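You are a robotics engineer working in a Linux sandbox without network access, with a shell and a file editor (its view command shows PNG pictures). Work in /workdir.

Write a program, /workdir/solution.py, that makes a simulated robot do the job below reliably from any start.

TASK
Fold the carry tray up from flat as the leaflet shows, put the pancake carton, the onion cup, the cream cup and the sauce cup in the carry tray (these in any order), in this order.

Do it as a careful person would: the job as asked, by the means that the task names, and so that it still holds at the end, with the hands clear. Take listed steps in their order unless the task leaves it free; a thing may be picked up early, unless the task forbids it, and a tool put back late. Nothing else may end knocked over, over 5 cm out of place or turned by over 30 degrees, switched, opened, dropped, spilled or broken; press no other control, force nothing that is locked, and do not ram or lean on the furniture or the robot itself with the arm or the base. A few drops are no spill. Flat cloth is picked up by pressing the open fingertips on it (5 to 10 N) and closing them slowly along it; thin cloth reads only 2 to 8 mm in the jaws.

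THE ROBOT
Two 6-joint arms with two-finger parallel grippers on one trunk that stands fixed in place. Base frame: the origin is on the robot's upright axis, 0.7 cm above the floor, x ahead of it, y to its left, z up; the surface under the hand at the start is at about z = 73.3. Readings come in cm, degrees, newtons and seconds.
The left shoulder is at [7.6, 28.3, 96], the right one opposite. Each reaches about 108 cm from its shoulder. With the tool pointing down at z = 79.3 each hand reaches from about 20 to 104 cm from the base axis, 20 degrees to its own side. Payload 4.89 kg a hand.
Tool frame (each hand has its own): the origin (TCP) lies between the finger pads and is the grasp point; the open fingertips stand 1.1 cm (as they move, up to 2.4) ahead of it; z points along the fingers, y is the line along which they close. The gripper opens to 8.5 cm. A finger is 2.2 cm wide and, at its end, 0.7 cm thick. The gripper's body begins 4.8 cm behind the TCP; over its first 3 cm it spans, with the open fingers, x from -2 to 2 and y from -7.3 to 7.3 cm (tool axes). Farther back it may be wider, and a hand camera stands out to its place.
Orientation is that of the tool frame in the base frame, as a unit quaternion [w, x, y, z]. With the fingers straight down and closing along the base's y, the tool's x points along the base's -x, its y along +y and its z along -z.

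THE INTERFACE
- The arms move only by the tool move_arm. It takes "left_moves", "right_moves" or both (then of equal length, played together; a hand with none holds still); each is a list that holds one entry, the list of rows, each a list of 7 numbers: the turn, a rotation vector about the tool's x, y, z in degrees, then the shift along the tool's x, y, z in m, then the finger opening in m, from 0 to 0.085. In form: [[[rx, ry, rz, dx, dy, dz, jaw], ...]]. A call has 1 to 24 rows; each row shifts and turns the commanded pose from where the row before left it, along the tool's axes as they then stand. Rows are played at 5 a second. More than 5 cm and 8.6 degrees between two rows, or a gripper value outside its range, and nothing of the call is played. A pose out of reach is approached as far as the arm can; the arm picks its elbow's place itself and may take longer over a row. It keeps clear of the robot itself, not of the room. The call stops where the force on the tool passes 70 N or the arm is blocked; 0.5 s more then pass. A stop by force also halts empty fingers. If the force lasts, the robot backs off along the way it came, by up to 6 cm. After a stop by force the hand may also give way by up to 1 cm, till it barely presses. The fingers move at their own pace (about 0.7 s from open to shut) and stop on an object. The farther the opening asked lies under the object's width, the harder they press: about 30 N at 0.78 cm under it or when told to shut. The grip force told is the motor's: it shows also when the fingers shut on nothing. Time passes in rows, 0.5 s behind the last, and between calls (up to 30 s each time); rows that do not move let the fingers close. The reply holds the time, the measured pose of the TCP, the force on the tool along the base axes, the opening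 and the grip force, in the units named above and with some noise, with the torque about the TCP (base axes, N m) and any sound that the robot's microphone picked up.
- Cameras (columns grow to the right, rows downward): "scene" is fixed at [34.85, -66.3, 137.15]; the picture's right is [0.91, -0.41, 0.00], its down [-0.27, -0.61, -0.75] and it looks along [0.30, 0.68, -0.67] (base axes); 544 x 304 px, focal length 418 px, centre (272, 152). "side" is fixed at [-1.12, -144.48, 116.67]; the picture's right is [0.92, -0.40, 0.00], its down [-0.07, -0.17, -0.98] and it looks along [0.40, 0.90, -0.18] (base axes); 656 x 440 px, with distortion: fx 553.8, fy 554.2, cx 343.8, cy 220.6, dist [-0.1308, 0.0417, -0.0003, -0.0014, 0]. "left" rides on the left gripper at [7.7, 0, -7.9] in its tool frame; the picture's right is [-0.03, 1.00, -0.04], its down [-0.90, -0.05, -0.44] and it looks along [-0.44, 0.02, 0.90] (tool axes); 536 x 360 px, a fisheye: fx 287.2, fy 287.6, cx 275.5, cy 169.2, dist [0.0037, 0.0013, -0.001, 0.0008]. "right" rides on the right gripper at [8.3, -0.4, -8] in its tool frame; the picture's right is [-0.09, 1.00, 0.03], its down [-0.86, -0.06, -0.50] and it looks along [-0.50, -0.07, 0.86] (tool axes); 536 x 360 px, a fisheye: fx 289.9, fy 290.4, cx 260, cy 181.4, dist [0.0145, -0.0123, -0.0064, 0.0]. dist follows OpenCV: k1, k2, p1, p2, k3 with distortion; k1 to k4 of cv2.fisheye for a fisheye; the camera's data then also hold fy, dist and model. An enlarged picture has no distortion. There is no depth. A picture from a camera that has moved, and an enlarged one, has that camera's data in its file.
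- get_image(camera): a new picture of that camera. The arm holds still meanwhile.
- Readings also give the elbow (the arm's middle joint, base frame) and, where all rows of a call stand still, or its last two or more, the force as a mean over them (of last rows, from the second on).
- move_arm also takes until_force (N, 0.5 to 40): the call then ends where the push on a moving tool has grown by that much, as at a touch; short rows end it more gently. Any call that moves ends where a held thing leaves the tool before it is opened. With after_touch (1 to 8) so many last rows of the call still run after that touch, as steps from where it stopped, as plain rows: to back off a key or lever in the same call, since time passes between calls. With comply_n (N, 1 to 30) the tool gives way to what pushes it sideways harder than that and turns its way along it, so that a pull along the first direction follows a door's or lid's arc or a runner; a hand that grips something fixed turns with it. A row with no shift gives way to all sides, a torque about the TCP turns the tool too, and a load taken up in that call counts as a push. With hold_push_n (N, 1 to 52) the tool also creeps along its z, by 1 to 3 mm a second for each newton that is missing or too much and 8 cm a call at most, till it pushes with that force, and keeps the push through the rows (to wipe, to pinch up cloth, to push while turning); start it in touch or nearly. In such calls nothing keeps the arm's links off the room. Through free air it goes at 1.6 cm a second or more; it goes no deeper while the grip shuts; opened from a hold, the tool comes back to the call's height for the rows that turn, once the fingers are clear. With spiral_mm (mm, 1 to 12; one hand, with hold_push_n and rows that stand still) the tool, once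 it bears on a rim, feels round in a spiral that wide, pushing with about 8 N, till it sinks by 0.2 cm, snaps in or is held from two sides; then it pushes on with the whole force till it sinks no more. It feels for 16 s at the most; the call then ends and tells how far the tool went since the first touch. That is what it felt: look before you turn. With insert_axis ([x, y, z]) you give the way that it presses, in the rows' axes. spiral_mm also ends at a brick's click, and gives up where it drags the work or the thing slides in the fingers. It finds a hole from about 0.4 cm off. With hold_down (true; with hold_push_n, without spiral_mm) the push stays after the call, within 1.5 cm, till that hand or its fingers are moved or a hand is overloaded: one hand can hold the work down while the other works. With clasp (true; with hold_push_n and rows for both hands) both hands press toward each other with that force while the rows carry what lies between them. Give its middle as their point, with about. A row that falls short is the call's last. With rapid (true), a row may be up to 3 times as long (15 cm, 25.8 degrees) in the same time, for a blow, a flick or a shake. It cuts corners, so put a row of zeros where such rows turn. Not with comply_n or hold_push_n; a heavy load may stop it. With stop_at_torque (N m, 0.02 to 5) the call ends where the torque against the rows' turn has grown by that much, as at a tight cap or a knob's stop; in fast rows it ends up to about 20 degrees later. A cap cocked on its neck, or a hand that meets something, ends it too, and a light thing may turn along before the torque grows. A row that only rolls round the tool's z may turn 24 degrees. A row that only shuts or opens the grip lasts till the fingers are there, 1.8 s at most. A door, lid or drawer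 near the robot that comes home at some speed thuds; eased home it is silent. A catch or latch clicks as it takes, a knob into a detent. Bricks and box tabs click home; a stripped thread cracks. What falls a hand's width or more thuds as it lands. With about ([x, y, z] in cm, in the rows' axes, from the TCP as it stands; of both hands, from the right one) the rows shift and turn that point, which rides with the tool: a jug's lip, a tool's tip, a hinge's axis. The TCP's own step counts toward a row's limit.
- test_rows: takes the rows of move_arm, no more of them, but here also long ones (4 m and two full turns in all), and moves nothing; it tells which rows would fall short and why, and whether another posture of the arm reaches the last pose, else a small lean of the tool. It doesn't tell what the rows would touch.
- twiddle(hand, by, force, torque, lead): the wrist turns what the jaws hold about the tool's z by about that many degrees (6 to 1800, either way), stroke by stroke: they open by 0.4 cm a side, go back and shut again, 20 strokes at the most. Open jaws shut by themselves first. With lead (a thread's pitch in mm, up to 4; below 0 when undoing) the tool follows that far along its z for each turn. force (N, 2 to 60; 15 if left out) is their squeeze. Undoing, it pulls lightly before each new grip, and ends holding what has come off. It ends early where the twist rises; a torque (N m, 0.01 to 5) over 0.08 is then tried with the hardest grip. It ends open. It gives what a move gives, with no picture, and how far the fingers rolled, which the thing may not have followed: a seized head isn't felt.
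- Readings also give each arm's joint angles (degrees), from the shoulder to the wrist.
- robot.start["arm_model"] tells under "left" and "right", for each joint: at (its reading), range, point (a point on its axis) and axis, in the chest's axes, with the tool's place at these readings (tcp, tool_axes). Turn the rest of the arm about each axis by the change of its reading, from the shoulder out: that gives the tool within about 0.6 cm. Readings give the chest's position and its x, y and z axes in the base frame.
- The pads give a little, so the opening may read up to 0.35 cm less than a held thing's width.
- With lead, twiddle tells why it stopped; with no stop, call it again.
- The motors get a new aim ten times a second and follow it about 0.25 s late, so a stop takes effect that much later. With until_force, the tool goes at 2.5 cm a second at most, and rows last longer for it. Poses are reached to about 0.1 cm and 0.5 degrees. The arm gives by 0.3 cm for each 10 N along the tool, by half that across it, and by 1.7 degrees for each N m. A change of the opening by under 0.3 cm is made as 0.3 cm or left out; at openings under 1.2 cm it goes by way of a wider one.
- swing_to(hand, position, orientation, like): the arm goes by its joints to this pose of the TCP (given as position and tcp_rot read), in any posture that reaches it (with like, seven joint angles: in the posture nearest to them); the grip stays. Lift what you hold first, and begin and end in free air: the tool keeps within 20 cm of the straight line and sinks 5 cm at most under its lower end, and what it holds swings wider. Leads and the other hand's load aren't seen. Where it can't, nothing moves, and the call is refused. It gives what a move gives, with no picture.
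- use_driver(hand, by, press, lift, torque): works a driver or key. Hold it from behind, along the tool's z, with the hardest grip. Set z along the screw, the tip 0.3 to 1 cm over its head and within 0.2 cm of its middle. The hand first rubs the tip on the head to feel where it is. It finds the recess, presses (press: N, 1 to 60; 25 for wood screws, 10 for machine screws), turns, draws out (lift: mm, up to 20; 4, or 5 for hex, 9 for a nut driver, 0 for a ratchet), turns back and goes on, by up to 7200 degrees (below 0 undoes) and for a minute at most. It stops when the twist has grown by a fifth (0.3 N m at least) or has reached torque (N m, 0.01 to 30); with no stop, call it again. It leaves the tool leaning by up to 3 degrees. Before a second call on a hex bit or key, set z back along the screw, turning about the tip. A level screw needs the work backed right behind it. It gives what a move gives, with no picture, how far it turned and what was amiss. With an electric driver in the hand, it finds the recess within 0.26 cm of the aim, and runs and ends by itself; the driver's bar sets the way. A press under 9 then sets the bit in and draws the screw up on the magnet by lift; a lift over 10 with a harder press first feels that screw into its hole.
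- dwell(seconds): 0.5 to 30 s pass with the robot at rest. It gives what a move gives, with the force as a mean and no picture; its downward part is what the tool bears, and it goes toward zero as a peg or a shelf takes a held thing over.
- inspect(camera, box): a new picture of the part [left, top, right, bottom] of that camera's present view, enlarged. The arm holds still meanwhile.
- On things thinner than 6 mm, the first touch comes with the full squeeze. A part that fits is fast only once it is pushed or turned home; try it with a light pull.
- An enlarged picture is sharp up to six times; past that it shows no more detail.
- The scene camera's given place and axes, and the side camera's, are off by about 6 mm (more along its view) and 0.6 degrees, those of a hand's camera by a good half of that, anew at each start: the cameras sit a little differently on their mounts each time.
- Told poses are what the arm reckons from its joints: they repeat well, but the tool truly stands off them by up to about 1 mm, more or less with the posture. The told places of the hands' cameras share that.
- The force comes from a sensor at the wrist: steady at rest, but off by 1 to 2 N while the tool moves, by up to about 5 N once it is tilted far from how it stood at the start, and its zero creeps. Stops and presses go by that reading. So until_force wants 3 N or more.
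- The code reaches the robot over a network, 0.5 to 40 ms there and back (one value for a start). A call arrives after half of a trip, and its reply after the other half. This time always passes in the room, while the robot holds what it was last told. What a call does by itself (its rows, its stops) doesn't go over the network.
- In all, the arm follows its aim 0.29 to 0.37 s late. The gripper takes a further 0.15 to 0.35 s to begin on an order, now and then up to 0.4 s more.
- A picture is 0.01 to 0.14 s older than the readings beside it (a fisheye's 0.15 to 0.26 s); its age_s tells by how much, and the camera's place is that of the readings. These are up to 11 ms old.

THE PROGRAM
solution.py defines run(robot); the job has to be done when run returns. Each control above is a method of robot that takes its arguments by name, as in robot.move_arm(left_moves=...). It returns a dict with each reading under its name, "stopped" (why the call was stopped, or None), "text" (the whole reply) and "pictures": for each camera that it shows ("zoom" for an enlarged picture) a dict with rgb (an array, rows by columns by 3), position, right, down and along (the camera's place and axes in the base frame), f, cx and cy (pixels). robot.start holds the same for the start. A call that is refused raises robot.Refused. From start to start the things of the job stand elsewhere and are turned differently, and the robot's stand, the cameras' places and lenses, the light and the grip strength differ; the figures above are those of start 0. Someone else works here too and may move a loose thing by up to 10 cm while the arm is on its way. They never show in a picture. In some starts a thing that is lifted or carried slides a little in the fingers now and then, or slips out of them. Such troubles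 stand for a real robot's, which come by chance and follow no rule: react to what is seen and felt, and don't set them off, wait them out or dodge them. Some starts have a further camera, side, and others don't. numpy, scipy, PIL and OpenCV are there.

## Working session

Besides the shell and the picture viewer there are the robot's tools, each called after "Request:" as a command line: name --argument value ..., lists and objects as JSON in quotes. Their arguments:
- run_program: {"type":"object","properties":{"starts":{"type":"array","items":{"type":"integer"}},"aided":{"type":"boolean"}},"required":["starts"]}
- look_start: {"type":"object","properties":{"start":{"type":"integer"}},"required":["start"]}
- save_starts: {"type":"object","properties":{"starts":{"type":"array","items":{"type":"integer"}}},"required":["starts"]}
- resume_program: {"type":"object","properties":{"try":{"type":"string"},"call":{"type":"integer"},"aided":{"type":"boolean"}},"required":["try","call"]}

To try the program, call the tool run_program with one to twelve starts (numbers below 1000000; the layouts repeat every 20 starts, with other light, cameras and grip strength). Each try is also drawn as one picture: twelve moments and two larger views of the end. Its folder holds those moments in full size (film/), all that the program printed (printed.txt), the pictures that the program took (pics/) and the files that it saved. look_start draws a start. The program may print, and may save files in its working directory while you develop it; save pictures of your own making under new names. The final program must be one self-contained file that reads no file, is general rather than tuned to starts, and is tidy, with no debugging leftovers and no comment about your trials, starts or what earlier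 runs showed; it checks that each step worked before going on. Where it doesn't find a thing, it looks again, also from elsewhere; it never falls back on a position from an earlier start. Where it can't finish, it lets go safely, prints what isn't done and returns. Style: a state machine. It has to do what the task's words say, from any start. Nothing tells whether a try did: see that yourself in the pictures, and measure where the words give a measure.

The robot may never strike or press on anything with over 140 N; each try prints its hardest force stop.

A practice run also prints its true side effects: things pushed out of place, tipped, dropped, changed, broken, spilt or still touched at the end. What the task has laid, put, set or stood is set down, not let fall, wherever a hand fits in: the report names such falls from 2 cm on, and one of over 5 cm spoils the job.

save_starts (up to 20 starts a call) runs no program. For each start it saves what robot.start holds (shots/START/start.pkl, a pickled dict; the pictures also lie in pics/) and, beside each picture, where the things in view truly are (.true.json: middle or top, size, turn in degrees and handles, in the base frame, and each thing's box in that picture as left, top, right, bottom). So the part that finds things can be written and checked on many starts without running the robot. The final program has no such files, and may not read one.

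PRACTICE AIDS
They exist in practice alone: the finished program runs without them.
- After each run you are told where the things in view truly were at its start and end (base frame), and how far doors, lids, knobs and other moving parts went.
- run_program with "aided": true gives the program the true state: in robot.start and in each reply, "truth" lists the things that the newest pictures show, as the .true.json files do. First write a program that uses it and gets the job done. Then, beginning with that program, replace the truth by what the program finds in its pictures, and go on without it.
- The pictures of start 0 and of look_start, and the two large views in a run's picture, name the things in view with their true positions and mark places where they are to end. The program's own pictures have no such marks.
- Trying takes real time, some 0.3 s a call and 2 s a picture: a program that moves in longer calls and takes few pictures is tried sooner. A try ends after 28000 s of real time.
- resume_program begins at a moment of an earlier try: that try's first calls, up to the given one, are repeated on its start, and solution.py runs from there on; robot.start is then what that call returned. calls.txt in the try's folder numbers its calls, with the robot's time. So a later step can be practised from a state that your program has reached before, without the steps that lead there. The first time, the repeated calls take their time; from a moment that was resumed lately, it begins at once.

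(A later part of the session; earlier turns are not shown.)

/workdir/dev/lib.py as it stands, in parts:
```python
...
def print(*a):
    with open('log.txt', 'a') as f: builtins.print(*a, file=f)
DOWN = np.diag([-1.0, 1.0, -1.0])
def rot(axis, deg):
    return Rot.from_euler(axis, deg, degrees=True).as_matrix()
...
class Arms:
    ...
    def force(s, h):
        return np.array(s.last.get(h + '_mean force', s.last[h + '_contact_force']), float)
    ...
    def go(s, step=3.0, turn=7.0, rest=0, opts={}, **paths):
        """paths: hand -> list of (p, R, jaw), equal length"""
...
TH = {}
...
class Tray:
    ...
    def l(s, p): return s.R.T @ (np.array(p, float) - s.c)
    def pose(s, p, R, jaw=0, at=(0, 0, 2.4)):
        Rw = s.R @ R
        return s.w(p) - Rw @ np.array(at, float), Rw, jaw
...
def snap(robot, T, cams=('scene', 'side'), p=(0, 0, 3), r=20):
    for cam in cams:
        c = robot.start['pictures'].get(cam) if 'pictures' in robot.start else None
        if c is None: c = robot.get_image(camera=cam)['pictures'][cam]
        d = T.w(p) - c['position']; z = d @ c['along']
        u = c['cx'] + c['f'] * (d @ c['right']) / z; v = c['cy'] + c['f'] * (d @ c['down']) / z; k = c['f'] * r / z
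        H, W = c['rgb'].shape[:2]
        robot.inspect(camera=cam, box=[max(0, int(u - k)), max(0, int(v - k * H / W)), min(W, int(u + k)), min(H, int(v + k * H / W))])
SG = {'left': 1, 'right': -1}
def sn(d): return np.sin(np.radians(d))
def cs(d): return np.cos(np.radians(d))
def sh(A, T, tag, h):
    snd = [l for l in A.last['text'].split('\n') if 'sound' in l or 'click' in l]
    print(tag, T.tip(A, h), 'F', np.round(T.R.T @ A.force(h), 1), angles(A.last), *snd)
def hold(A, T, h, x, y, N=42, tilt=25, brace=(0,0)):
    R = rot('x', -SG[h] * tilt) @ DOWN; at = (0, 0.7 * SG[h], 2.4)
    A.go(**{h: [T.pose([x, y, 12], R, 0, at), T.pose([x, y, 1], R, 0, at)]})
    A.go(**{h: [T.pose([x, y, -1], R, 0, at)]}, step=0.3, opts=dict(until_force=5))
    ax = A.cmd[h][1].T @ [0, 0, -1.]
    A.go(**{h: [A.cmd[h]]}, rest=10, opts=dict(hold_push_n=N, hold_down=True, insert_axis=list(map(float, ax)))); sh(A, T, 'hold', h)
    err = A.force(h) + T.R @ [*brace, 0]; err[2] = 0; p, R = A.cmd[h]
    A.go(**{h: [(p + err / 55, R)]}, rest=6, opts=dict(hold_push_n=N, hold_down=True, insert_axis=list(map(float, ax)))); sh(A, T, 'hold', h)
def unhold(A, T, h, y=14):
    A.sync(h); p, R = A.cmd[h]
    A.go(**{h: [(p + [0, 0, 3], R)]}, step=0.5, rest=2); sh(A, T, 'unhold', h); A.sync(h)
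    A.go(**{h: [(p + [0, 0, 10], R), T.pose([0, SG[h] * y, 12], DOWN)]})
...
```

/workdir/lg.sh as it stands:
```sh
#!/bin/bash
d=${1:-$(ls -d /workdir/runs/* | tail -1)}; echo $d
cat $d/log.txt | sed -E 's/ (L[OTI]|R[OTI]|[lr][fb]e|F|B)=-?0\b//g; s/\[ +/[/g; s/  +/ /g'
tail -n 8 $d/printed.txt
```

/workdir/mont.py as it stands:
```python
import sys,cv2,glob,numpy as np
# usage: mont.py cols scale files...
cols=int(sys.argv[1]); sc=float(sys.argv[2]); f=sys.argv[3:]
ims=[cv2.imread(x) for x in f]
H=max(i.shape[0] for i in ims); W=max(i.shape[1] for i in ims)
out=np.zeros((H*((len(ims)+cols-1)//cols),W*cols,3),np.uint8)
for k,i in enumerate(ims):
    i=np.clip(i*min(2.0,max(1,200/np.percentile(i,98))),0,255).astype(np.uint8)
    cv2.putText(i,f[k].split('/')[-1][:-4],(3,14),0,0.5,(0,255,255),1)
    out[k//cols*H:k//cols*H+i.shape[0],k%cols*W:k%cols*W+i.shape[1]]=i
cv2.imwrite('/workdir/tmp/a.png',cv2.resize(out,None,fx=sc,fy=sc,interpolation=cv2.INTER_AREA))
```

View /workdir/tmp/a.png

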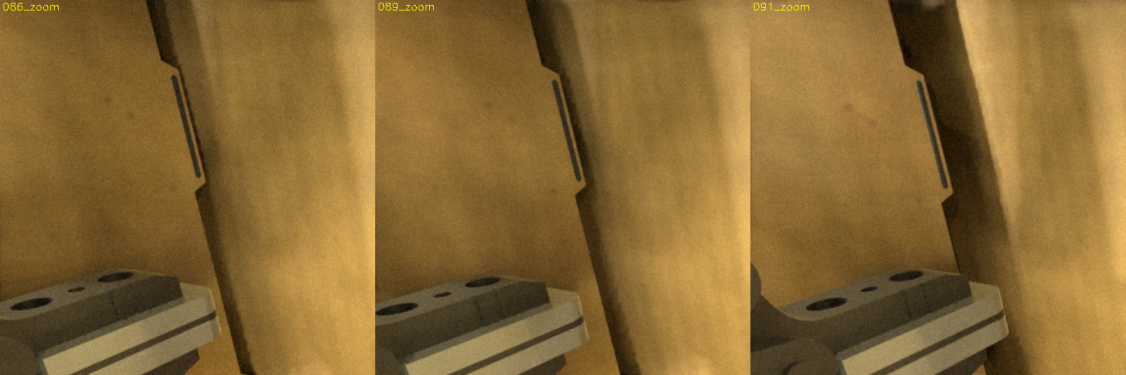

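```bash
cd /workdir; cat >> dev/lib.py <<'EOF'
def reach(w): return np.sqrt(5.7 ** 2 - (w / 2 - 0.55) ** 2) - 3.28
def last_line(A):
    x = [l for l in A.last['text'].split('\n') if not l.startswith(('left', 'right', 'chest', 'time'))]
    if x: print('   >>', x)
EOF
cat > dev/e1.py <<'EOF'
def run(robot):
    A = Arms(robot); T = Tray([52.6, 0.1, 74.3], -1, 7.8, 9.3, 4.98)
    h='right'; e=-1; L = 2*T.h+0.45
    A.go(right=[T.pose([0,-21,9],A.cmd[h][1]), T.pose([0,-24,10],DOWN,5.5)], step=2)
    unhold(A, T, 'left', 6); hold(A, T, 'left', 0, 6.5, N=20, brace=(0,0))
    def Q(v, z, w, jaw=None):
        return T.pose([0, e * (T.b - v), z], DOWN, w if jaw is None else jaw, (0, -e * w / 2, reach(w)))
    W = 5.5
    A.go(right=[Q(-L*cs(40)-1.6, 9, W)] + [Q(-L*cs(t)-1.55, L*sn(t)-1.5, W) for t in range(40,101,6)], rest=3); sh(A, T, 'raise', h); print(A.last['right_gripper_width'])
    def P(t):
        rt = min(t - 12, 92); r = 3.8
        v = 0.65 * sn(rt) + r * sn(t) - 0.15 * cs(t); z = T.h + 0.15 + 0.65 * cs(rt) + r * cs(t) + 0.15 * sn(t)
        return v - np.interp(t, [70, 100], [0.7, 0]), z
    for ts in [(40,50,60),(70,80,90),(100,110,120),(130,140,150,155)]:
        A.go(right=[Q(*P(t), W) for t in ts], step=0.5, rest=3); sh(A, T, 'roll %d' % ts[-1], h)
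    v, z = P(155)
    A.go(right=[Q(v, z, w) for w in np.linspace(W, v + 0.3, 8)[1:]], rest=4); sh(A, T, 'straddle', h); print(A.last['right_gripper_width'])
    robot.get_image(camera='right')
    for w in [1.9, 1.55, 1.2, 0.8]:
        ok = A.go(right=[Q(max(w, 1.0) - 0.15, z + 0.3, max(w, 1.0), w)], rest=6); sh(A, T, 'pinch %.1f' % w, h); print('   ', A.last['right_gripper_width'], A.last['right_grip_force'], A.force('left')); last_line(A)
        if not ok: break
    robot.get_image(camera='right')
    A.go(right=[Q(2.3, z, 4)], rest=6); sh(A, T, 'open', h); last_line(A)
    robot.get_image(camera='right')
EOF
cat dev/lib.py dev/e1.py > solution.py
```

```text
(no output)
```

Request:
resume_program --try "runs/011_start6" --call 54 --aided true

```text
start 6: the program ran to its end; ended at 219 s after 21 calls; force stops 0; side effects: carry is still touched; carry right inner is still touched; picture: runs/014_start6/film.png
truly, at the start (base frame, cm): carry tray middle [52.5, 0.0, 74.4], turned -91.0 degrees; pancake carton middle [45.8, 33.5, 76.3], turned 147.0 degrees; carry tray inside top [52.9, 0.0, 74.6], turned -91.0 degrees; onion cup middle [57.8, 34.6, 75.9], turned -116.0 degrees; cream cup middle [45.4, -27.5, 75.9], turned -41.0 degrees; sauce cup middle [64.7, -25.7, 75.9], turned -94.0 degrees; carry tray right inner wall middle [52.2, -17.4, 74.4], turned to 0.0 degrees (shut 90.0, open 0.0); carry tray right wall top middle [52.2, -14.6, 74.4], turned to 0.0 degrees (shut 90.0, open 0.0); carry tray right back ear middle [62.4, -12.6, 74.4], turned to 0.0 degrees (shut 90.0, open 0.0); carry tray right outer wall middle [52.3, -11.8, 74.4], turned to 0.0 degrees (shut 90.0, open 0.0); carry tray right front ear middle [42.1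, -12.2, 74.4], turned to 0.0 degrees (shut 90.0, open 0.0); carry tray back wall middle [62.8, -0.1, 74.4], turned to 0.0 degrees (shut 90.0, open 0.0); carry tray left inner wall middle [52.8, 17.4, 74.4], turned to 0.0 degrees (shut 90.0, open 0.0); carry tray left wall top middle [52.7, 14.7, 74.4], turned to 0.0 degrees (shut 90.0, open 0.0); carry tray front wall middle [42.2, 0.2, 74.4], turned to 0.0 degrees (shut 90.0, open 0.0); carry tray left back ear middle [62.9, 12.3, 74.4], turned to 0.0 degrees (shut 90.0, open 0.0)
truly, at the end (base frame, cm): carry tray middle [52.4, 0.0, 74.4], turned -91.0 degrees; pancake carton middle [45.8, 33.5, 76.3], turned 147.0 degrees; carry tray inside top [52.9, 0.0, 74.6], turned -91.0 degrees; onion cup middle [57.8, 34.6, 75.9], turned -116.0 degrees; cream cup middle [45.4, -27.5, 75.9], turned -41.0 degrees; sauce cup middle [64.7, -25.7, 75.9], turned -94.0 degrees; carry tray right wall top middle [52.3, -9.1, 79.4], turned to 93.5 degrees (shut 90.0, open 0.0); carry tray right outer wall middle [52.3, -9.4, 76.9], turned to 88.3 degrees (shut 90.0, open 0.0); carry tray right inner wall middle [52.4, -7.5, 77.3], turned to 55.4 degrees (shut 90.0, open 0.0); carry tray right back ear middle [56.8, -9.1, 77.0], turned to 89.5 degrees (shut 90.0, open 0.0); carry tray right front ear middle [47.9, -9.0, 77.0], turned to 89.5 degrees (shut 90.0, open 0.0); carry tray left outer wall middle [52.6, 11.8, 74.5], turned to 0.4 degrees (shut 90.0, open 0.0); carry tray left wall top middle [52.6, 14.6, 74.5], turned to -0.0 degrees (shut 90.0, open 0.0); carry tray left back ear middle [61.2, 12.3, 76.7], turned to -12.1 degrees (shut 90.0, open 0.0); carry tray back wall middle [60.4, -0.1, 76.9], turned to 86.6 degrees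 (shut 90.0, open 0.0); carry tray left front ear middle [43.9, 12.4, 76.7], turned to -13.0 degrees (shut 90.0, open 0.0)
truly, parts that move: carry tray right inner wall turns from 90 (shut) to 0 (open) degrees: 0 at the start, 0 to 66.7 on the way, 55.4 at the end; carry tray right wall top turns from 90 (shut) to 0 (open) degrees: 0 at the start, 0 to 98.9 on the way, 93.5 at the end; carry tray right back ear turns from 90 (shut) to 0 (open) degrees: 0 at the start, 0 to 97.4 on the way, 89.5 at the end; carry tray right outer wall turns from 90 (shut) to 0 (open) degrees: 0 at the start, 0 to 91.3 on the way, 88.3 at the end; carry tray right front ear turns from 90 (shut) to 0 (open) degrees: 0 at the start, 0 to 98.8 on the way, 89.5 at the end; carry tray back wall turns from 90 (shut) to 0 (open) degrees: 0 at the start, 0 to 86.6 on the way, 86.6 at the end; carry tray left inner wall turns from 90 (shut) to 0 (open) degrees: 0 at the start, 0 to 0 on the way, -0 at the end; carry tray left wall top turns from 90 (shut) to 0 (open) degrees: 0 at the start, 0 to 0 on the way, -0 at the end
```

```bash
cd /workdir; ./lg.sh | sed 's/, 74.4\] -91.0 t0//; s/ l[fb]e=-1.\b//g'; d=$(ls -d runs/* | tail -1); tail -n 1 $d/calls.txt | cut -c1-100; python3 mont.py 3 0.8 $(ls $d/pics/*right.png | tail -3)
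```

```text
/workdir/runs/014_start6
unhold [2.67 2.21 1.42] F [-0.7 -0.5 -0.2] F=84 B=83 rfe=84 rbe=82 RO=44 RT=8 RI=1 tray [52.4, 0.1
STOPPED stopped in row 6 (left hand): the force on the tool changed by as much as was asked; the c
hold [0.05 5.87 0.27] F [-5.1 0.9 18.1] F=84 B=83 rbe=82 RO=44 RT=8 RI=1 tray [52.4, 0.1
hold [0.05 5.87 0.27] F [-2.9 0.2 19.8] F=84 B=83 rbe=82 RO=44 RT=8 RI=1 tray [52.4, 0.1
raise [0.11 -11.76 8.5 ] F [-0.1 -1.4 -0.3] B=82 rfe=90 rbe=90 RO=90 RT=14 RI=6 tray [52.4, 0.1
5.5
roll 60 [0.12 -9. 7.39] F [-1.1 -1.4 2.2] B=82 rfe=99 rbe=97 RO=91 RT=38 RI=13 tray [52.4, 0.1
roll 90 [0.12 -7.77 5.29] F [-0.6 -0.7 2.6] B=82 rfe=99 rbe=97 RO=91 RT=69 RI=12 tray [52.4, 0.1
roll 120 [0.12 -7.92 3.25] F [-0.2 0.6 3.6] B=86 rfe=92 rbe=92 RO=91 RT=98 RI=12 tray [52.4, 0.1
roll 155 [0.14 -9.48 1.56] F [0.3 2.2 3.5] B=87 rfe=90 rbe=90 RO=90 RT=99 RI=47 tray [52.4, 0.1
straddle [0.16 -8.13 1.98] F [-0.4 0.5 2.5] B=87 rfe=90 rbe=90 RO=90 RT=98 RI=49 tray [52.4, 0.1
2.75
pinch 1.9 [0.12 -8.41 2.09] F [2.2 -0.9 -4.3] B=87 rfe=90 rbe=90 RO=90 RT=98 RI=59 tray [52.4, 0.1, 74.5] -91.0 t0
 2.18 7.6 [-2.86 0.46 20.51]
pinch 1.6 [0.09 -8.54 2.08] F [1.8 1.9 -3.5] B=87 rfe=90 rbe=90 RO=89 RT=98 RI=62 tray [52.4, 0.1, 74.5] -91.0 t0
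 2.08 12.1 [-2.88 0.4 20.41]
pinch 1.2 [0.11 -8.58 2.11] F [0.4 6.1 -4.1] B=87 rfe=90 rbe=90 RO=89 RT=95 RI=65 tray [52.4, 0.0, 74.5] -91.0 t0
 1.98 21.3 [-2.51 -0.58 20.26]
pinch 0.8 [0.13 -8.63 2.09] F [0.6 5.9 -3.8] B=87 rfe=90 rbe=90 RO=89 RT=94 RI=67 tray [52.4, 0.0, 74.5] -91.0 t0
 1.98 20.7 [-2.22 -1.49 20.22]
open [0.11 -8.83 1.73] F [0.5 1.3 1.6] B=87 rfe=90 rbe=90 RO=88 RT=94 RI=55 tray [52.4, 0.0
75 219.3 s get_image
```

View /workdir/tmp/a.png

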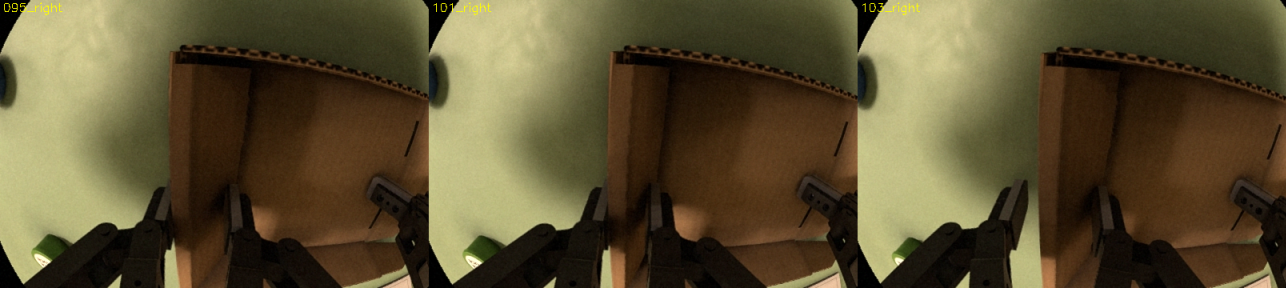

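```bash
cd /workdir; python3 - <<'EOF'
s=open('dev/lib.py').read()
s=s.replace("brace=(0,0)):\n    R = rot('x', -SG[h] * tilt) @ DOWN; at = (0, 0.7 * SG[h], 2.4)","brace=(0,0), turn=False):\n    R = rot('x', -SG[h] * tilt) @ DOWN; at = (0, 0.7 * SG[h], 2.4)\n    if turn: R = rot('x', -SG[h] * tilt) @ rot('z', -90 * SG[h]) @ DOWN; at = (1.1, 0, 2.4)")
open('dev/lib.py','w').write(s)
EOF
cat > dev/e1.py <<'EOF'
def run(robot):
    A = Arms(robot); T = Tray([52.4, 0.05, 74.3], -1, 7.8, 9.3, 4.98)
    h='right'; e=-1; L = 2*T.h+0.45
    def Q(v, z, w, jaw=None):
        return T.pose([0, e * (T.b - v), z], DOWN, w if jaw is None else jaw, (0, -e * w / 2, reach(w)))
    A.go(right=[Q(2.2, 1.75, 2.35, 1.9)], rest=6); sh(A, T, 'pinch', h)
    unhold(A, T, 'left', 9); hold(A, T, 'left', 0, 6.5, N=48, tilt=12, brace=(0,-8), turn=True)
    A.go(right=[Q(2.3, 1.7, 4)], rest=6)
    A.go(right=[Q(2.65, 0.95, 4)], step=0.3, rest=3); sh(A, T, 'low', h)
    for v, z in [(2.3,1.0),(2.0,1.15),(1.7,1.3),(1.4,1.45),(1.1,1.55),(0.8,1.6),(0.5,1.6),(0.3,1.2)]:
        ok = A.go(right=[Q(v, z, 4)], step=0.2, rest=4); sh(A, T, 'v %.1f' % v, h); print('   ', A.last['right_gripper_width'], A.last['right_grip_force'], A.force('left')); last_line(A)
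        if not ok or np.linalg.norm(A.force(h))>45: break
    robot.get_image(camera='right')
    A.go(right=[Q(2.3, 1.6, 4)], step=0.3, rest=6); sh(A, T, 'open', h); last_line(A)
    robot.get_image(camera='right')
    robot.get_image(camera='left')
EOF
cat dev/lib.py dev/e1.py > solution.py
```

```text
(no output)
```

Request:
resume_program --try "runs/014_start6" --call 75 --aided true

```text
start 6: the program ran to its end; ended at 249 s after 17 calls; force stops 1, the hardest at 70 N; side effects: carry is still touched; carry right inner is still touched; picture: runs/015_start6/film.png
truly, at the start (base frame, cm): carry tray middle [52.5, 0.0, 74.4], turned -91.0 degrees; pancake carton middle [45.8, 33.5, 76.3], turned 147.0 degrees; carry tray inside top [52.9, 0.0, 74.6], turned -91.0 degrees; onion cup middle [57.8, 34.6, 75.9], turned -116.0 degrees; cream cup middle [45.4, -27.5, 75.9], turned -41.0 degrees; sauce cup middle [64.7, -25.7, 75.9], turned -94.0 degrees; carry tray right inner wall middle [52.2, -17.4, 74.4], turned to 0.0 degrees (shut 90.0, open 0.0); carry tray right wall top middle [52.2, -14.6, 74.4], turned to 0.0 degrees (shut 90.0, open 0.0); carry tray right back ear middle [62.4, -12.6, 74.4], turned to 0.0 degrees (shut 90.0, open 0.0); carry tray right outer wall middle [52.3, -11.8, 74.4], turned to 0.0 degrees (shut 90.0, open 0.0); carry tray right front ear middle [42.1, -12.2, 74.4], turned to 0.0 degrees (shut 90.0, open 0.0); carry tray back wall middle [62.8, -0.1, 74.4], turned to 0.0 degrees (shut 90.0, open 0.0); carry tray left inner wall middle [52.8, 17.4, 74.4], turned to 0.0 degrees (shut 90.0, open 0.0); carry tray left wall top middle [52.7, 14.7, 74.4], turned to 0.0 degrees (shut 90.0, open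 0.0); carry tray front wall middle [42.2, 0.2, 74.4], turned to 0.0 degrees (shut 90.0, open 0.0); carry tray left back ear middle [62.9, 12.3, 74.4], turned to 0.0 degrees (shut 90.0, open 0.0)
truly, at the end (base frame, cm): carry tray middle [52.5, -0.1, 74.4], turned -91.0 degrees; pancake carton middle [45.8, 33.5, 76.3], turned 147.0 degrees; carry tray inside top [52.9, -0.1, 74.6], turned -91.0 degrees; onion cup middle [57.8, 34.6, 75.9], turned -116.0 degrees; cream cup middle [45.4, -27.5, 75.9], turned -41.0 degrees; sauce cup middle [64.7, -25.7, 75.9], turned -94.0 degrees; carry tray right outer wall middle [52.3, -9.5, 76.9], turned to 88.5 degrees (shut 90.0, open 0.0); carry tray right wall top middle [52.3, -9.2, 79.4], turned to 95.6 degrees (shut 90.0, open 0.0); carry tray right inner wall middle [52.4, -7.7, 77.2], turned to 56.4 degrees (shut 90.0, open 0.0); carry tray right front ear middle [47.9, -9.1, 77.0], turned to 89.5 degrees (shut 90.0, open 0.0); carry tray left outer wall middle [52.7, 11.7, 74.5], turned to 0.3 degrees (shut 90.0, open 0.0); carry tray left wall top middle [52.7, 14.5, 74.5], turned to -0.0 degrees (shut 90.0, open 0.0); carry tray front wall middle [44.5, 0.0, 76.9], turned to 86.7 degrees (shut 90.0, open 0.0); carry tray back wall middle [60.4, -0.3, 76.9], turned to 86.6 degrees (shut 90.0, open 0.0); carry tray left front ear middle [44.0, 12.4, 76.7], turned to -12.9 degrees (shut 90.0, open 0.0); carry tray left back ear middle [61.4, 12.1, 76.7], turned to -12.1 degrees (shut 90.0, open 0.0)
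truly, parts that move: carry tray right inner wall turns from 90 (shut) to 0 (open) degrees: 0 at the start, 0 to 66.7 on the way, 56.4 at the end; carry tray right wall top turns from 90 (shut) to 0 (open) degrees: 0 at the start, 0 to 98.9 on the way, 95.6 at the end; carry tray right back ear turns from 90 (shut) to 0 (open) degrees: 0 at the start, 0 to 97.4 on the way, 89.5 at the end; carry tray right outer wall turns from 90 (shut) to 0 (open) degrees: 0 at the start, 0 to 91.3 on the way, 88.5 at the end; carry tray right front ear turns from 90 (shut) to 0 (open) degrees: 0 at the start, 0 to 98.8 on the way, 89.5 at the end; carry tray back wall turns from 90 (shut) to 0 (open) degrees: 0 at the start, 0 to 86.6 on the way, 86.6 at the end; carry tray left inner wall turns from 90 (shut) to 0 (open) degrees: 0 at the start, 0 to 0 on the way, -0 at the end; carry tray left wall top turns from 90 (shut) to 0 (open) degrees: 0 at the start, 0 to 0 on the way, -0 at the end
```

```bash
cd /workdir; ./lg.sh | sed 's/, 74.4\] -91.0 t0//; s/ l[fb]e=-1.\b//g; s/ r[fb]e=90//g; s/ [FB]=8.//g'; d=$(ls -d runs/* | tail -1); tail -n 1 $d/calls.txt | cut -c1-100; python3 mont.py 3 0.8 $(ls $d/pics/*t.png | tail -3)
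```

```text
/workdir/runs/015_start6
pinch [0.06 -8.46 1.7 ] F [1.5 -2. 0.1] RO=89 RT=96 RI=63 tray [52.4, 0.0
unhold [0.19 5.92 2.46] F [-0.8 -0.3 -0.4] RO=89 RT=96 RI=64 tray [52.4, 0.1
STOPPED stopped in row 5 (left hand): the force on the tool changed by as much as was asked; the c
hold [0.03 5.34 0.38] F [-10. 2.9 40.3] RO=89 RT=95 RI=65 tray [52.5, 0.1
hold [0.03 5.34 0.38] F [-6.5 5. 47.3] RO=89 RT=95 RI=65 tray [52.5, 0.1
low [0.05 -8.68 0.8 ] F [0.2 0.9 1.5] RO=89 RT=98 RI=58 tray [52.5, 0.1
v 2.3 [0.04 -8.97 0.83] F [0.1 3.9 -1. ] RO=89 RT=98 RI=61 tray [52.5, 0.1
 4.06 1.6 [-5.75 4.72 45.88]
v 2.0 [0.01 -9.12 0.96] F [0.7 9.2 -2.7] RO=89 RT=97 RI=62 tray [52.5, 0.1
 4.16 3.7 [-5.74 4.42 45.87]
v 1.7 [0. -9.26 1.02] F [1.1 12.3 -3.9] RO=89 RT=95 RI=64 tray [52.5, 0.1
 4.22 5.3 [-5.72 4.09 45.84]
STOPPED stopped in row 3 (left hand): the force on the tool passed its limit at 70 N (the readings
v 1.4 [0.09 -9.42 1.21] F [0.1 1.6 1.5] RO=89 RT=95 RI=65 tray [52.5, -0.1
 4.03 1.3 [-1.3 -2.3 4.4]
 >> ['stops so far: 1, the hardest at 70 N', 'stopped in row 3 (left hand): the force on the tool passed its limit at 70 N (the readings are from after the stop); the commanded pose is now the measured one']
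open [-0.04 -8.91 1.37] F [1.3 0.9 1.1] RO=88 RT=96 RI=56 tray [52.5, -0.1
 >> ['stops so far: 1, the hardest at 70 N']
92 249.2 s get_image
```

View /workdir/tmp/a.png

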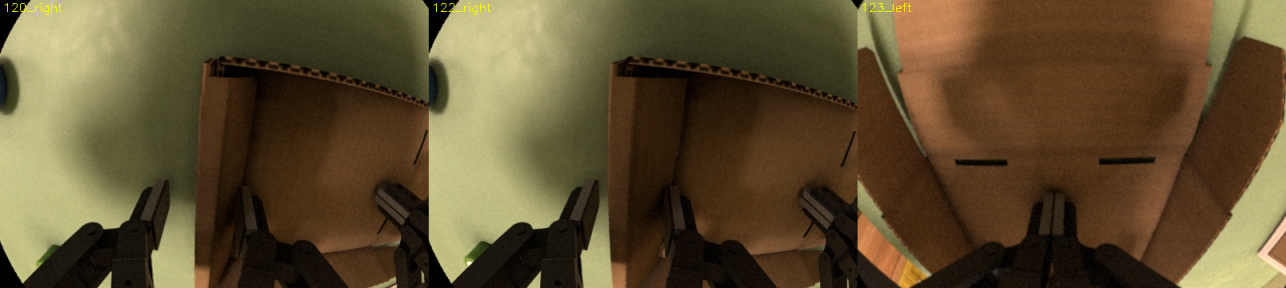

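```bash
cd /workdir; python3 - <<'EOF'
s=open('dev/lib.py').read()
s=s.replace("p + err / 55","p + err / 30")
s+='''
def precrease(A, T, h, top=105):
    e = SG[h]; R = rot('z', -90 * e) @ DOWN; at = (-1.1, 0, 2.4); c = 0.6; u0 = T.h + 0.62; H = T.h - 0.2
    P = lambda u, z: T.pose([0, e * (T.b + u0 + u), z], R, 0, at)
    A.go(**{h: [P(H + 0.9, 8), P(H + 0.9, 0.6)]})
    A.go(**{h: [P(H + 0.9, -0.15), P(H - 0.5, -0.15)]}, step=0.25, rest=3); sh(A, T, 'push', h)
    for t0, t1 in [(3, 12), (15, 24), (27, 39), (42, 60)]:
        A.go(**{h: [P((H - 0.5) * cs(t), (H - 0.4) * sn(t)) for t in range(t0, t1 + 1, 3)]}, rest=3); sh(A, T, 'lift', h)
    A.go(**{h: [P(H + 0.8, 4), P(H + 0.8, 0.6)]}, step=1, rest=3); sh(A, T, 'rel', h)
    for ts in [(20, 30, 40, 50, 60), (70, 80, 90)]:
        A.go(**{h: [P(H * cs(t) + 0.15, H * sn(t) - np.interp(t, [55, 90], [0.8, 1.1])) for t in ts]}, step=0.6, rest=3); sh(A, T, 'fold', h)
    r = lambda t: H - 1.25 - (t - 90) * 0.015
    A.go(**{h: [P(r(t) * cs(t) + 0.15 * sn(t), 0.15 + r(t) * sn(t) - 0.15 * cs(t)) for t in np.linspace(95, top + 4, 4)]}, rest=20); sh(A, T, 'fold', h)
    A.go(**{h: [P(H + 0.5, 3.5), P(H + 0.5, 0.3)]}, step=1, rest=3); sh(A, T, 'rel', h)
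'''
open('dev/lib.py','w').write(s)
EOF
cat > dev/e1.py <<'EOF'
def run(robot):
    A = Arms(robot); T = Tray([52.6, 0.1, 74.3], -1, 7.8, 9.3, 4.98)
    h='right'; e=-1
    unhold(A, T, 'left', 9); hold(A, T, 'left', 0, 6.5, N=40, tilt=20, brace=(0,-3))
    T.c[:2] = TH['carry tray']['centre'][:2]
    precrease(A, T, h)
    p,R=A.cmd[h]; A.go(right=[(p+[0,0,8],R)])
    H = T.h - 0.2
    def chain(ro, rt, ri, r):
        u = T.h*cs(ro) + 0.62*cs(ro+rt) + r*cs(ro+rt+ri); z = 0.15 + T.h*sn(ro) + 0.62*sn(ro+rt) + r*sn(ro+rt+ri)
        return u, z
    def G(ro, rt, ri, jaw):
        u, z = chain(ro, rt, ri, H - 1.8)
        return T.pose([0, e*(T.b+u), z], rot('x', e*(ro+rt+ri-90)) @ DOWN, jaw)
    g = G(0, 3, 67, 5)
    A.go(right=[(g[0]+[0,0,5], g[1], 5), g], rest=2); sh(A, T, 'around', h)
    A.go(right=[G(0, 3, 67, 0)], rest=2); sh(A, T, 'grip', h); print(A.last['right_gripper_width'])
    for ro, ri in [(20,62),(40,58),(60,52)]:
        A.go(right=[G(ro-10, 0, ri+2, 0), G(ro, 0, ri, 0)], step=0.6, rest=2); sh(A, T, 'up', h)
    p,R=A.cmd[h]; A.go(right=[(p,R,8.5)], rest=2); sh(A, T, 'open', h)
    A.go(right=[T.pose([0,-17,11],DOWN,8.5)], step=1, rest=2); sh(A, T, 'rel', h)
    snap(robot, T, p=(0, -10, 4), r=13)
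EOF
cat dev/lib.py dev/e1.py > solution.py; sed -n 38,42p runs/011_start6/calls.txt
```

```text
38 128.4 s move_arm
39 129.7 s move_arm
40 133.3 s move_arm
41 134.8 s move_arm
42 137.9 s move_arm
```

Request:
resume_program --try "runs/011_start6" --call 39 --aided true

```text
start 6: the program ran to its end; ended at 196 s after 29 calls; force stops 0; side effects: carry is still touched; picture: runs/016_start6/film.png
truly, at the start (base frame, cm): carry tray middle [52.5, 0.0, 74.4], turned -91.0 degrees; pancake carton middle [45.8, 33.5, 76.3], turned 147.0 degrees; carry tray inside top [52.9, 0.0, 74.6], turned -91.0 degrees; onion cup middle [57.8, 34.6, 75.9], turned -116.0 degrees; cream cup middle [45.4, -27.5, 75.9], turned -41.0 degrees; sauce cup middle [64.7, -25.7, 75.9], turned -94.0 degrees; carry tray right inner wall middle [52.2, -17.4, 74.4], turned to 0.0 degrees (shut 90.0, open 0.0); carry tray right wall top middle [52.2, -14.6, 74.4], turned to 0.0 degrees (shut 90.0, open 0.0); carry tray right back ear middle [62.4, -12.6, 74.4], turned to 0.0 degrees (shut 90.0, open 0.0); carry tray right outer wall middle [52.3, -11.8, 74.4], turned to 0.0 degrees (shut 90.0, open 0.0); carry tray right front ear middle [42.1, -12.2, 74.4], turned to 0.0 degrees (shut 90.0, open 0.0); carry tray back wall middle [62.8, -0.1, 74.4], turned to 0.0 degrees (shut 90.0, open 0.0); carry tray left inner wall middle [52.8, 17.4, 74.4], turned to 0.0 degrees (shut 90.0, open 0.0); carry tray left wall top middle [52.7, 14.7, 74.4], turned to 0.0 degrees (shut 90.0, open 0.0); carry tray front wall middle [42.2, 0.2, 74.4], turned to 0.0 degrees (shut 90.0, open 0.0); carry tray left back ear middle [62.9, 12.3, 74.4], turned to 0.0 degrees (shut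 90.0, open 0.0)
truly, at the end (base frame, cm): carry tray middle [52.4, 0.1, 74.4], turned -90.0 degrees; pancake carton middle [45.8, 33.5, 76.3], turned 147.0 degrees; carry tray inside top [52.8, 0.1, 74.6], turned -90.0 degrees; onion cup middle [57.8, 34.6, 75.9], turned -116.0 degrees; cream cup middle [45.4, -27.5, 75.9], turned -41.0 degrees; sauce cup middle [64.7, -25.7, 75.9], turned -94.0 degrees; carry tray left outer wall middle [52.5, 11.9, 74.4], turned to 0.0 degrees (shut 90.0, open 0.0); carry tray left wall top middle [52.5, 14.7, 74.4], turned to -0.0 degrees (shut 90.0, open 0.0); carry tray right inner wall middle [52.2, -14.6, 79.5], turned to 52.8 degrees (shut 90.0, open 0.0); carry tray left back ear middle [61.3, 12.4, 76.7], turned to -12.1 degrees (shut 90.0, open 0.0); carry tray back wall middle [60.5, 0.0, 76.9], turned to 83.1 degrees (shut 90.0, open 0.0); carry tray front wall middle [44.3, 0.2, 76.9], turned to 83.9 degrees (shut 90.0, open 0.0); carry tray left front ear middle [43.6, 12.5, 76.7], turned to -13.0 degrees (shut 90.0, open 0.0); carry tray left inner wall middle [52.5, 17.5, 74.4], turned to -0.0 degrees (shut 90.0, open 0.0); carry tray right wall top middle [52.2, -13.9, 76.9], turned to 1.2 degrees (shut 90.0, open 0.0); carry tray right outer wall middle [52.3, -11.5, 75.6], turned to 27.8 degrees (shut 90.0, open 0.0)
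truly, parts that move: carry tray right inner wall turns from 90 (shut) to 0 (open) degrees: 0 at the start, 0 to 94.7 on the way, 52.8 at the end; carry tray right wall top turns from 90 (shut) to 0 (open) degrees: 0 at the start, 0 to 14.6 on the way, 1.2 at the end; carry tray right back ear turns from 90 (shut) to 0 (open) degrees: 0 at the start, -27.2 to 140.2 on the way, 82.2 at the end; carry tray right outer wall turns from 90 (shut) to 0 (open) degrees: 0 at the start, -0.1 to 60 on the way, 27.8 at the end; carry tray right front ear turns from 90 (shut) to 0 (open) degrees: 0 at the start, -27.9 to 143.5 on the way, 84.4 at the end; carry tray back wall turns from 90 (shut) to 0 (open) degrees: 0 at the start, 0 to 145.8 on the way, 83.1 at the end; carry tray left inner wall turns from 90 (shut) to 0 (open) degrees: 0 at the start, 0 to 0 on the way, -0 at the end; carry tray left wall top turns from 90 (shut) to 0 (open) degrees: 0 at the start, 0 to 0 on the way, -0 at the end
```

```bash
cd /workdir; ./lg.sh | sed 's/, 74.4\] -91.0 t0//; s/ l[fb]e=-1.\b//g; s/ r[fb]e=8.//g; s/ [FB]=8.//g'; d=$(ls -d runs/* | tail -1); tail -n 1 $d/calls.txt | cut -c1-100
```

```text
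/workdir/runs/016_start6
unhold [2.68 2.2 1.44] F [-1.3 -0.6 -0.2] tray [52.4, 0.1, 74.4] -90.0 t0
STOPPED stopped in row 6 (left hand): the force on the tool changed by as much as was asked; the c
hold [0.06 5.83 0.21] F [-8. 2.6 34.3] tray [52.4, 0.1, 74.4] -90.0 t0
hold [0.06 5.82 0.22] F [-1. 2.6 39.1] tray [52.4, 0.1, 74.4] -90.0 t0
push [0.02 -20.79 0. ] F [-0.1 -15.6 4.8] tray [52.4, 0.1, 74.4] -90.0 t0
lift [0. -20.71 0.89] F [1.3 -13.6 -0.1] RO=2 RT=3 RI=3 tray [52.4, 0.1
lift [0.03 -20.46 1.8 ] F [1.4 -15.3 1.8] RT=10 RI=10 tray [52.4, 0.1
lift [0.01 -19.89 2.99] F [-0.7 -15.9 6.4] RT=15 RI=22 tray [52.4, 0.1
lift [0. -18.48 4.21] F [-1.4 -10.9 11.4] RT=8 RI=52 tray [52.4, 0.1
rel [-0.01 -21.65 0.57] F [0.1 -0.1 -0.3] RI=23 tray [52.4, 0.1
fold [-0.01 -18.69 3.39] F [0.2 -4.3 1.8] RT=9 RI=48 tray [52.4, 0.1
fold [-0.05 -16.23 3.65] F [0.9 -2.7 0.6] RO=6 RT=12 RI=72 tray [52.4, 0.1
fold [-0.05 -15.21 3.28] F [-1.8 -3.6 0.9] RO=3 RT=11 RI=95 tray [52.4, 0.1
rel [-0.08 -21.29 0.22] F [0.1 0.4 -0.5] RO=1 RT=1 RI=53 tray [52.4, 0.1
around [-0.02 -15.9 2.95] F [1.2 0.4 -0.3] RO=1 RT=1 RI=53 tray [52.4, 0.1
grip [-0.02 -15.91 2.95] F [0.8 0.2 0.2] RO=1 RT=3 RI=65 tray [52.4, 0.1
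0.32
up [-0.03 -15. 4.9 ] F [-0.1 0.9 -3.4] RO=20 RT=3 RI=59 tray [52.4, 0.1
up [-0.05 -13.19 6.61] F [-1.5 -1. -2.7] RO=40 RT=3 RI=54 tray [52.4, 0.1
up [-0.05 -11.05 7.65] F [-2.9 -0.9 -3.2] RO=60 RT=2 RI=49 tray [52.4, 0.1, 74.4] -90.0 t0
open [-0.03 -11.02 7.61] F [-1.2 -0.3 -1. ] RO=28 RT=1 RI=53 tray [52.4, 0.1, 74.4] -90.0 t0
rel [0.01 -17.04 10.95] F [-0.3 0.6 -0.7] RO=28 RT=1 RI=53 tray [52.4, 0.1, 74.4] -90.0 t0
68 195.9 s inspect
```

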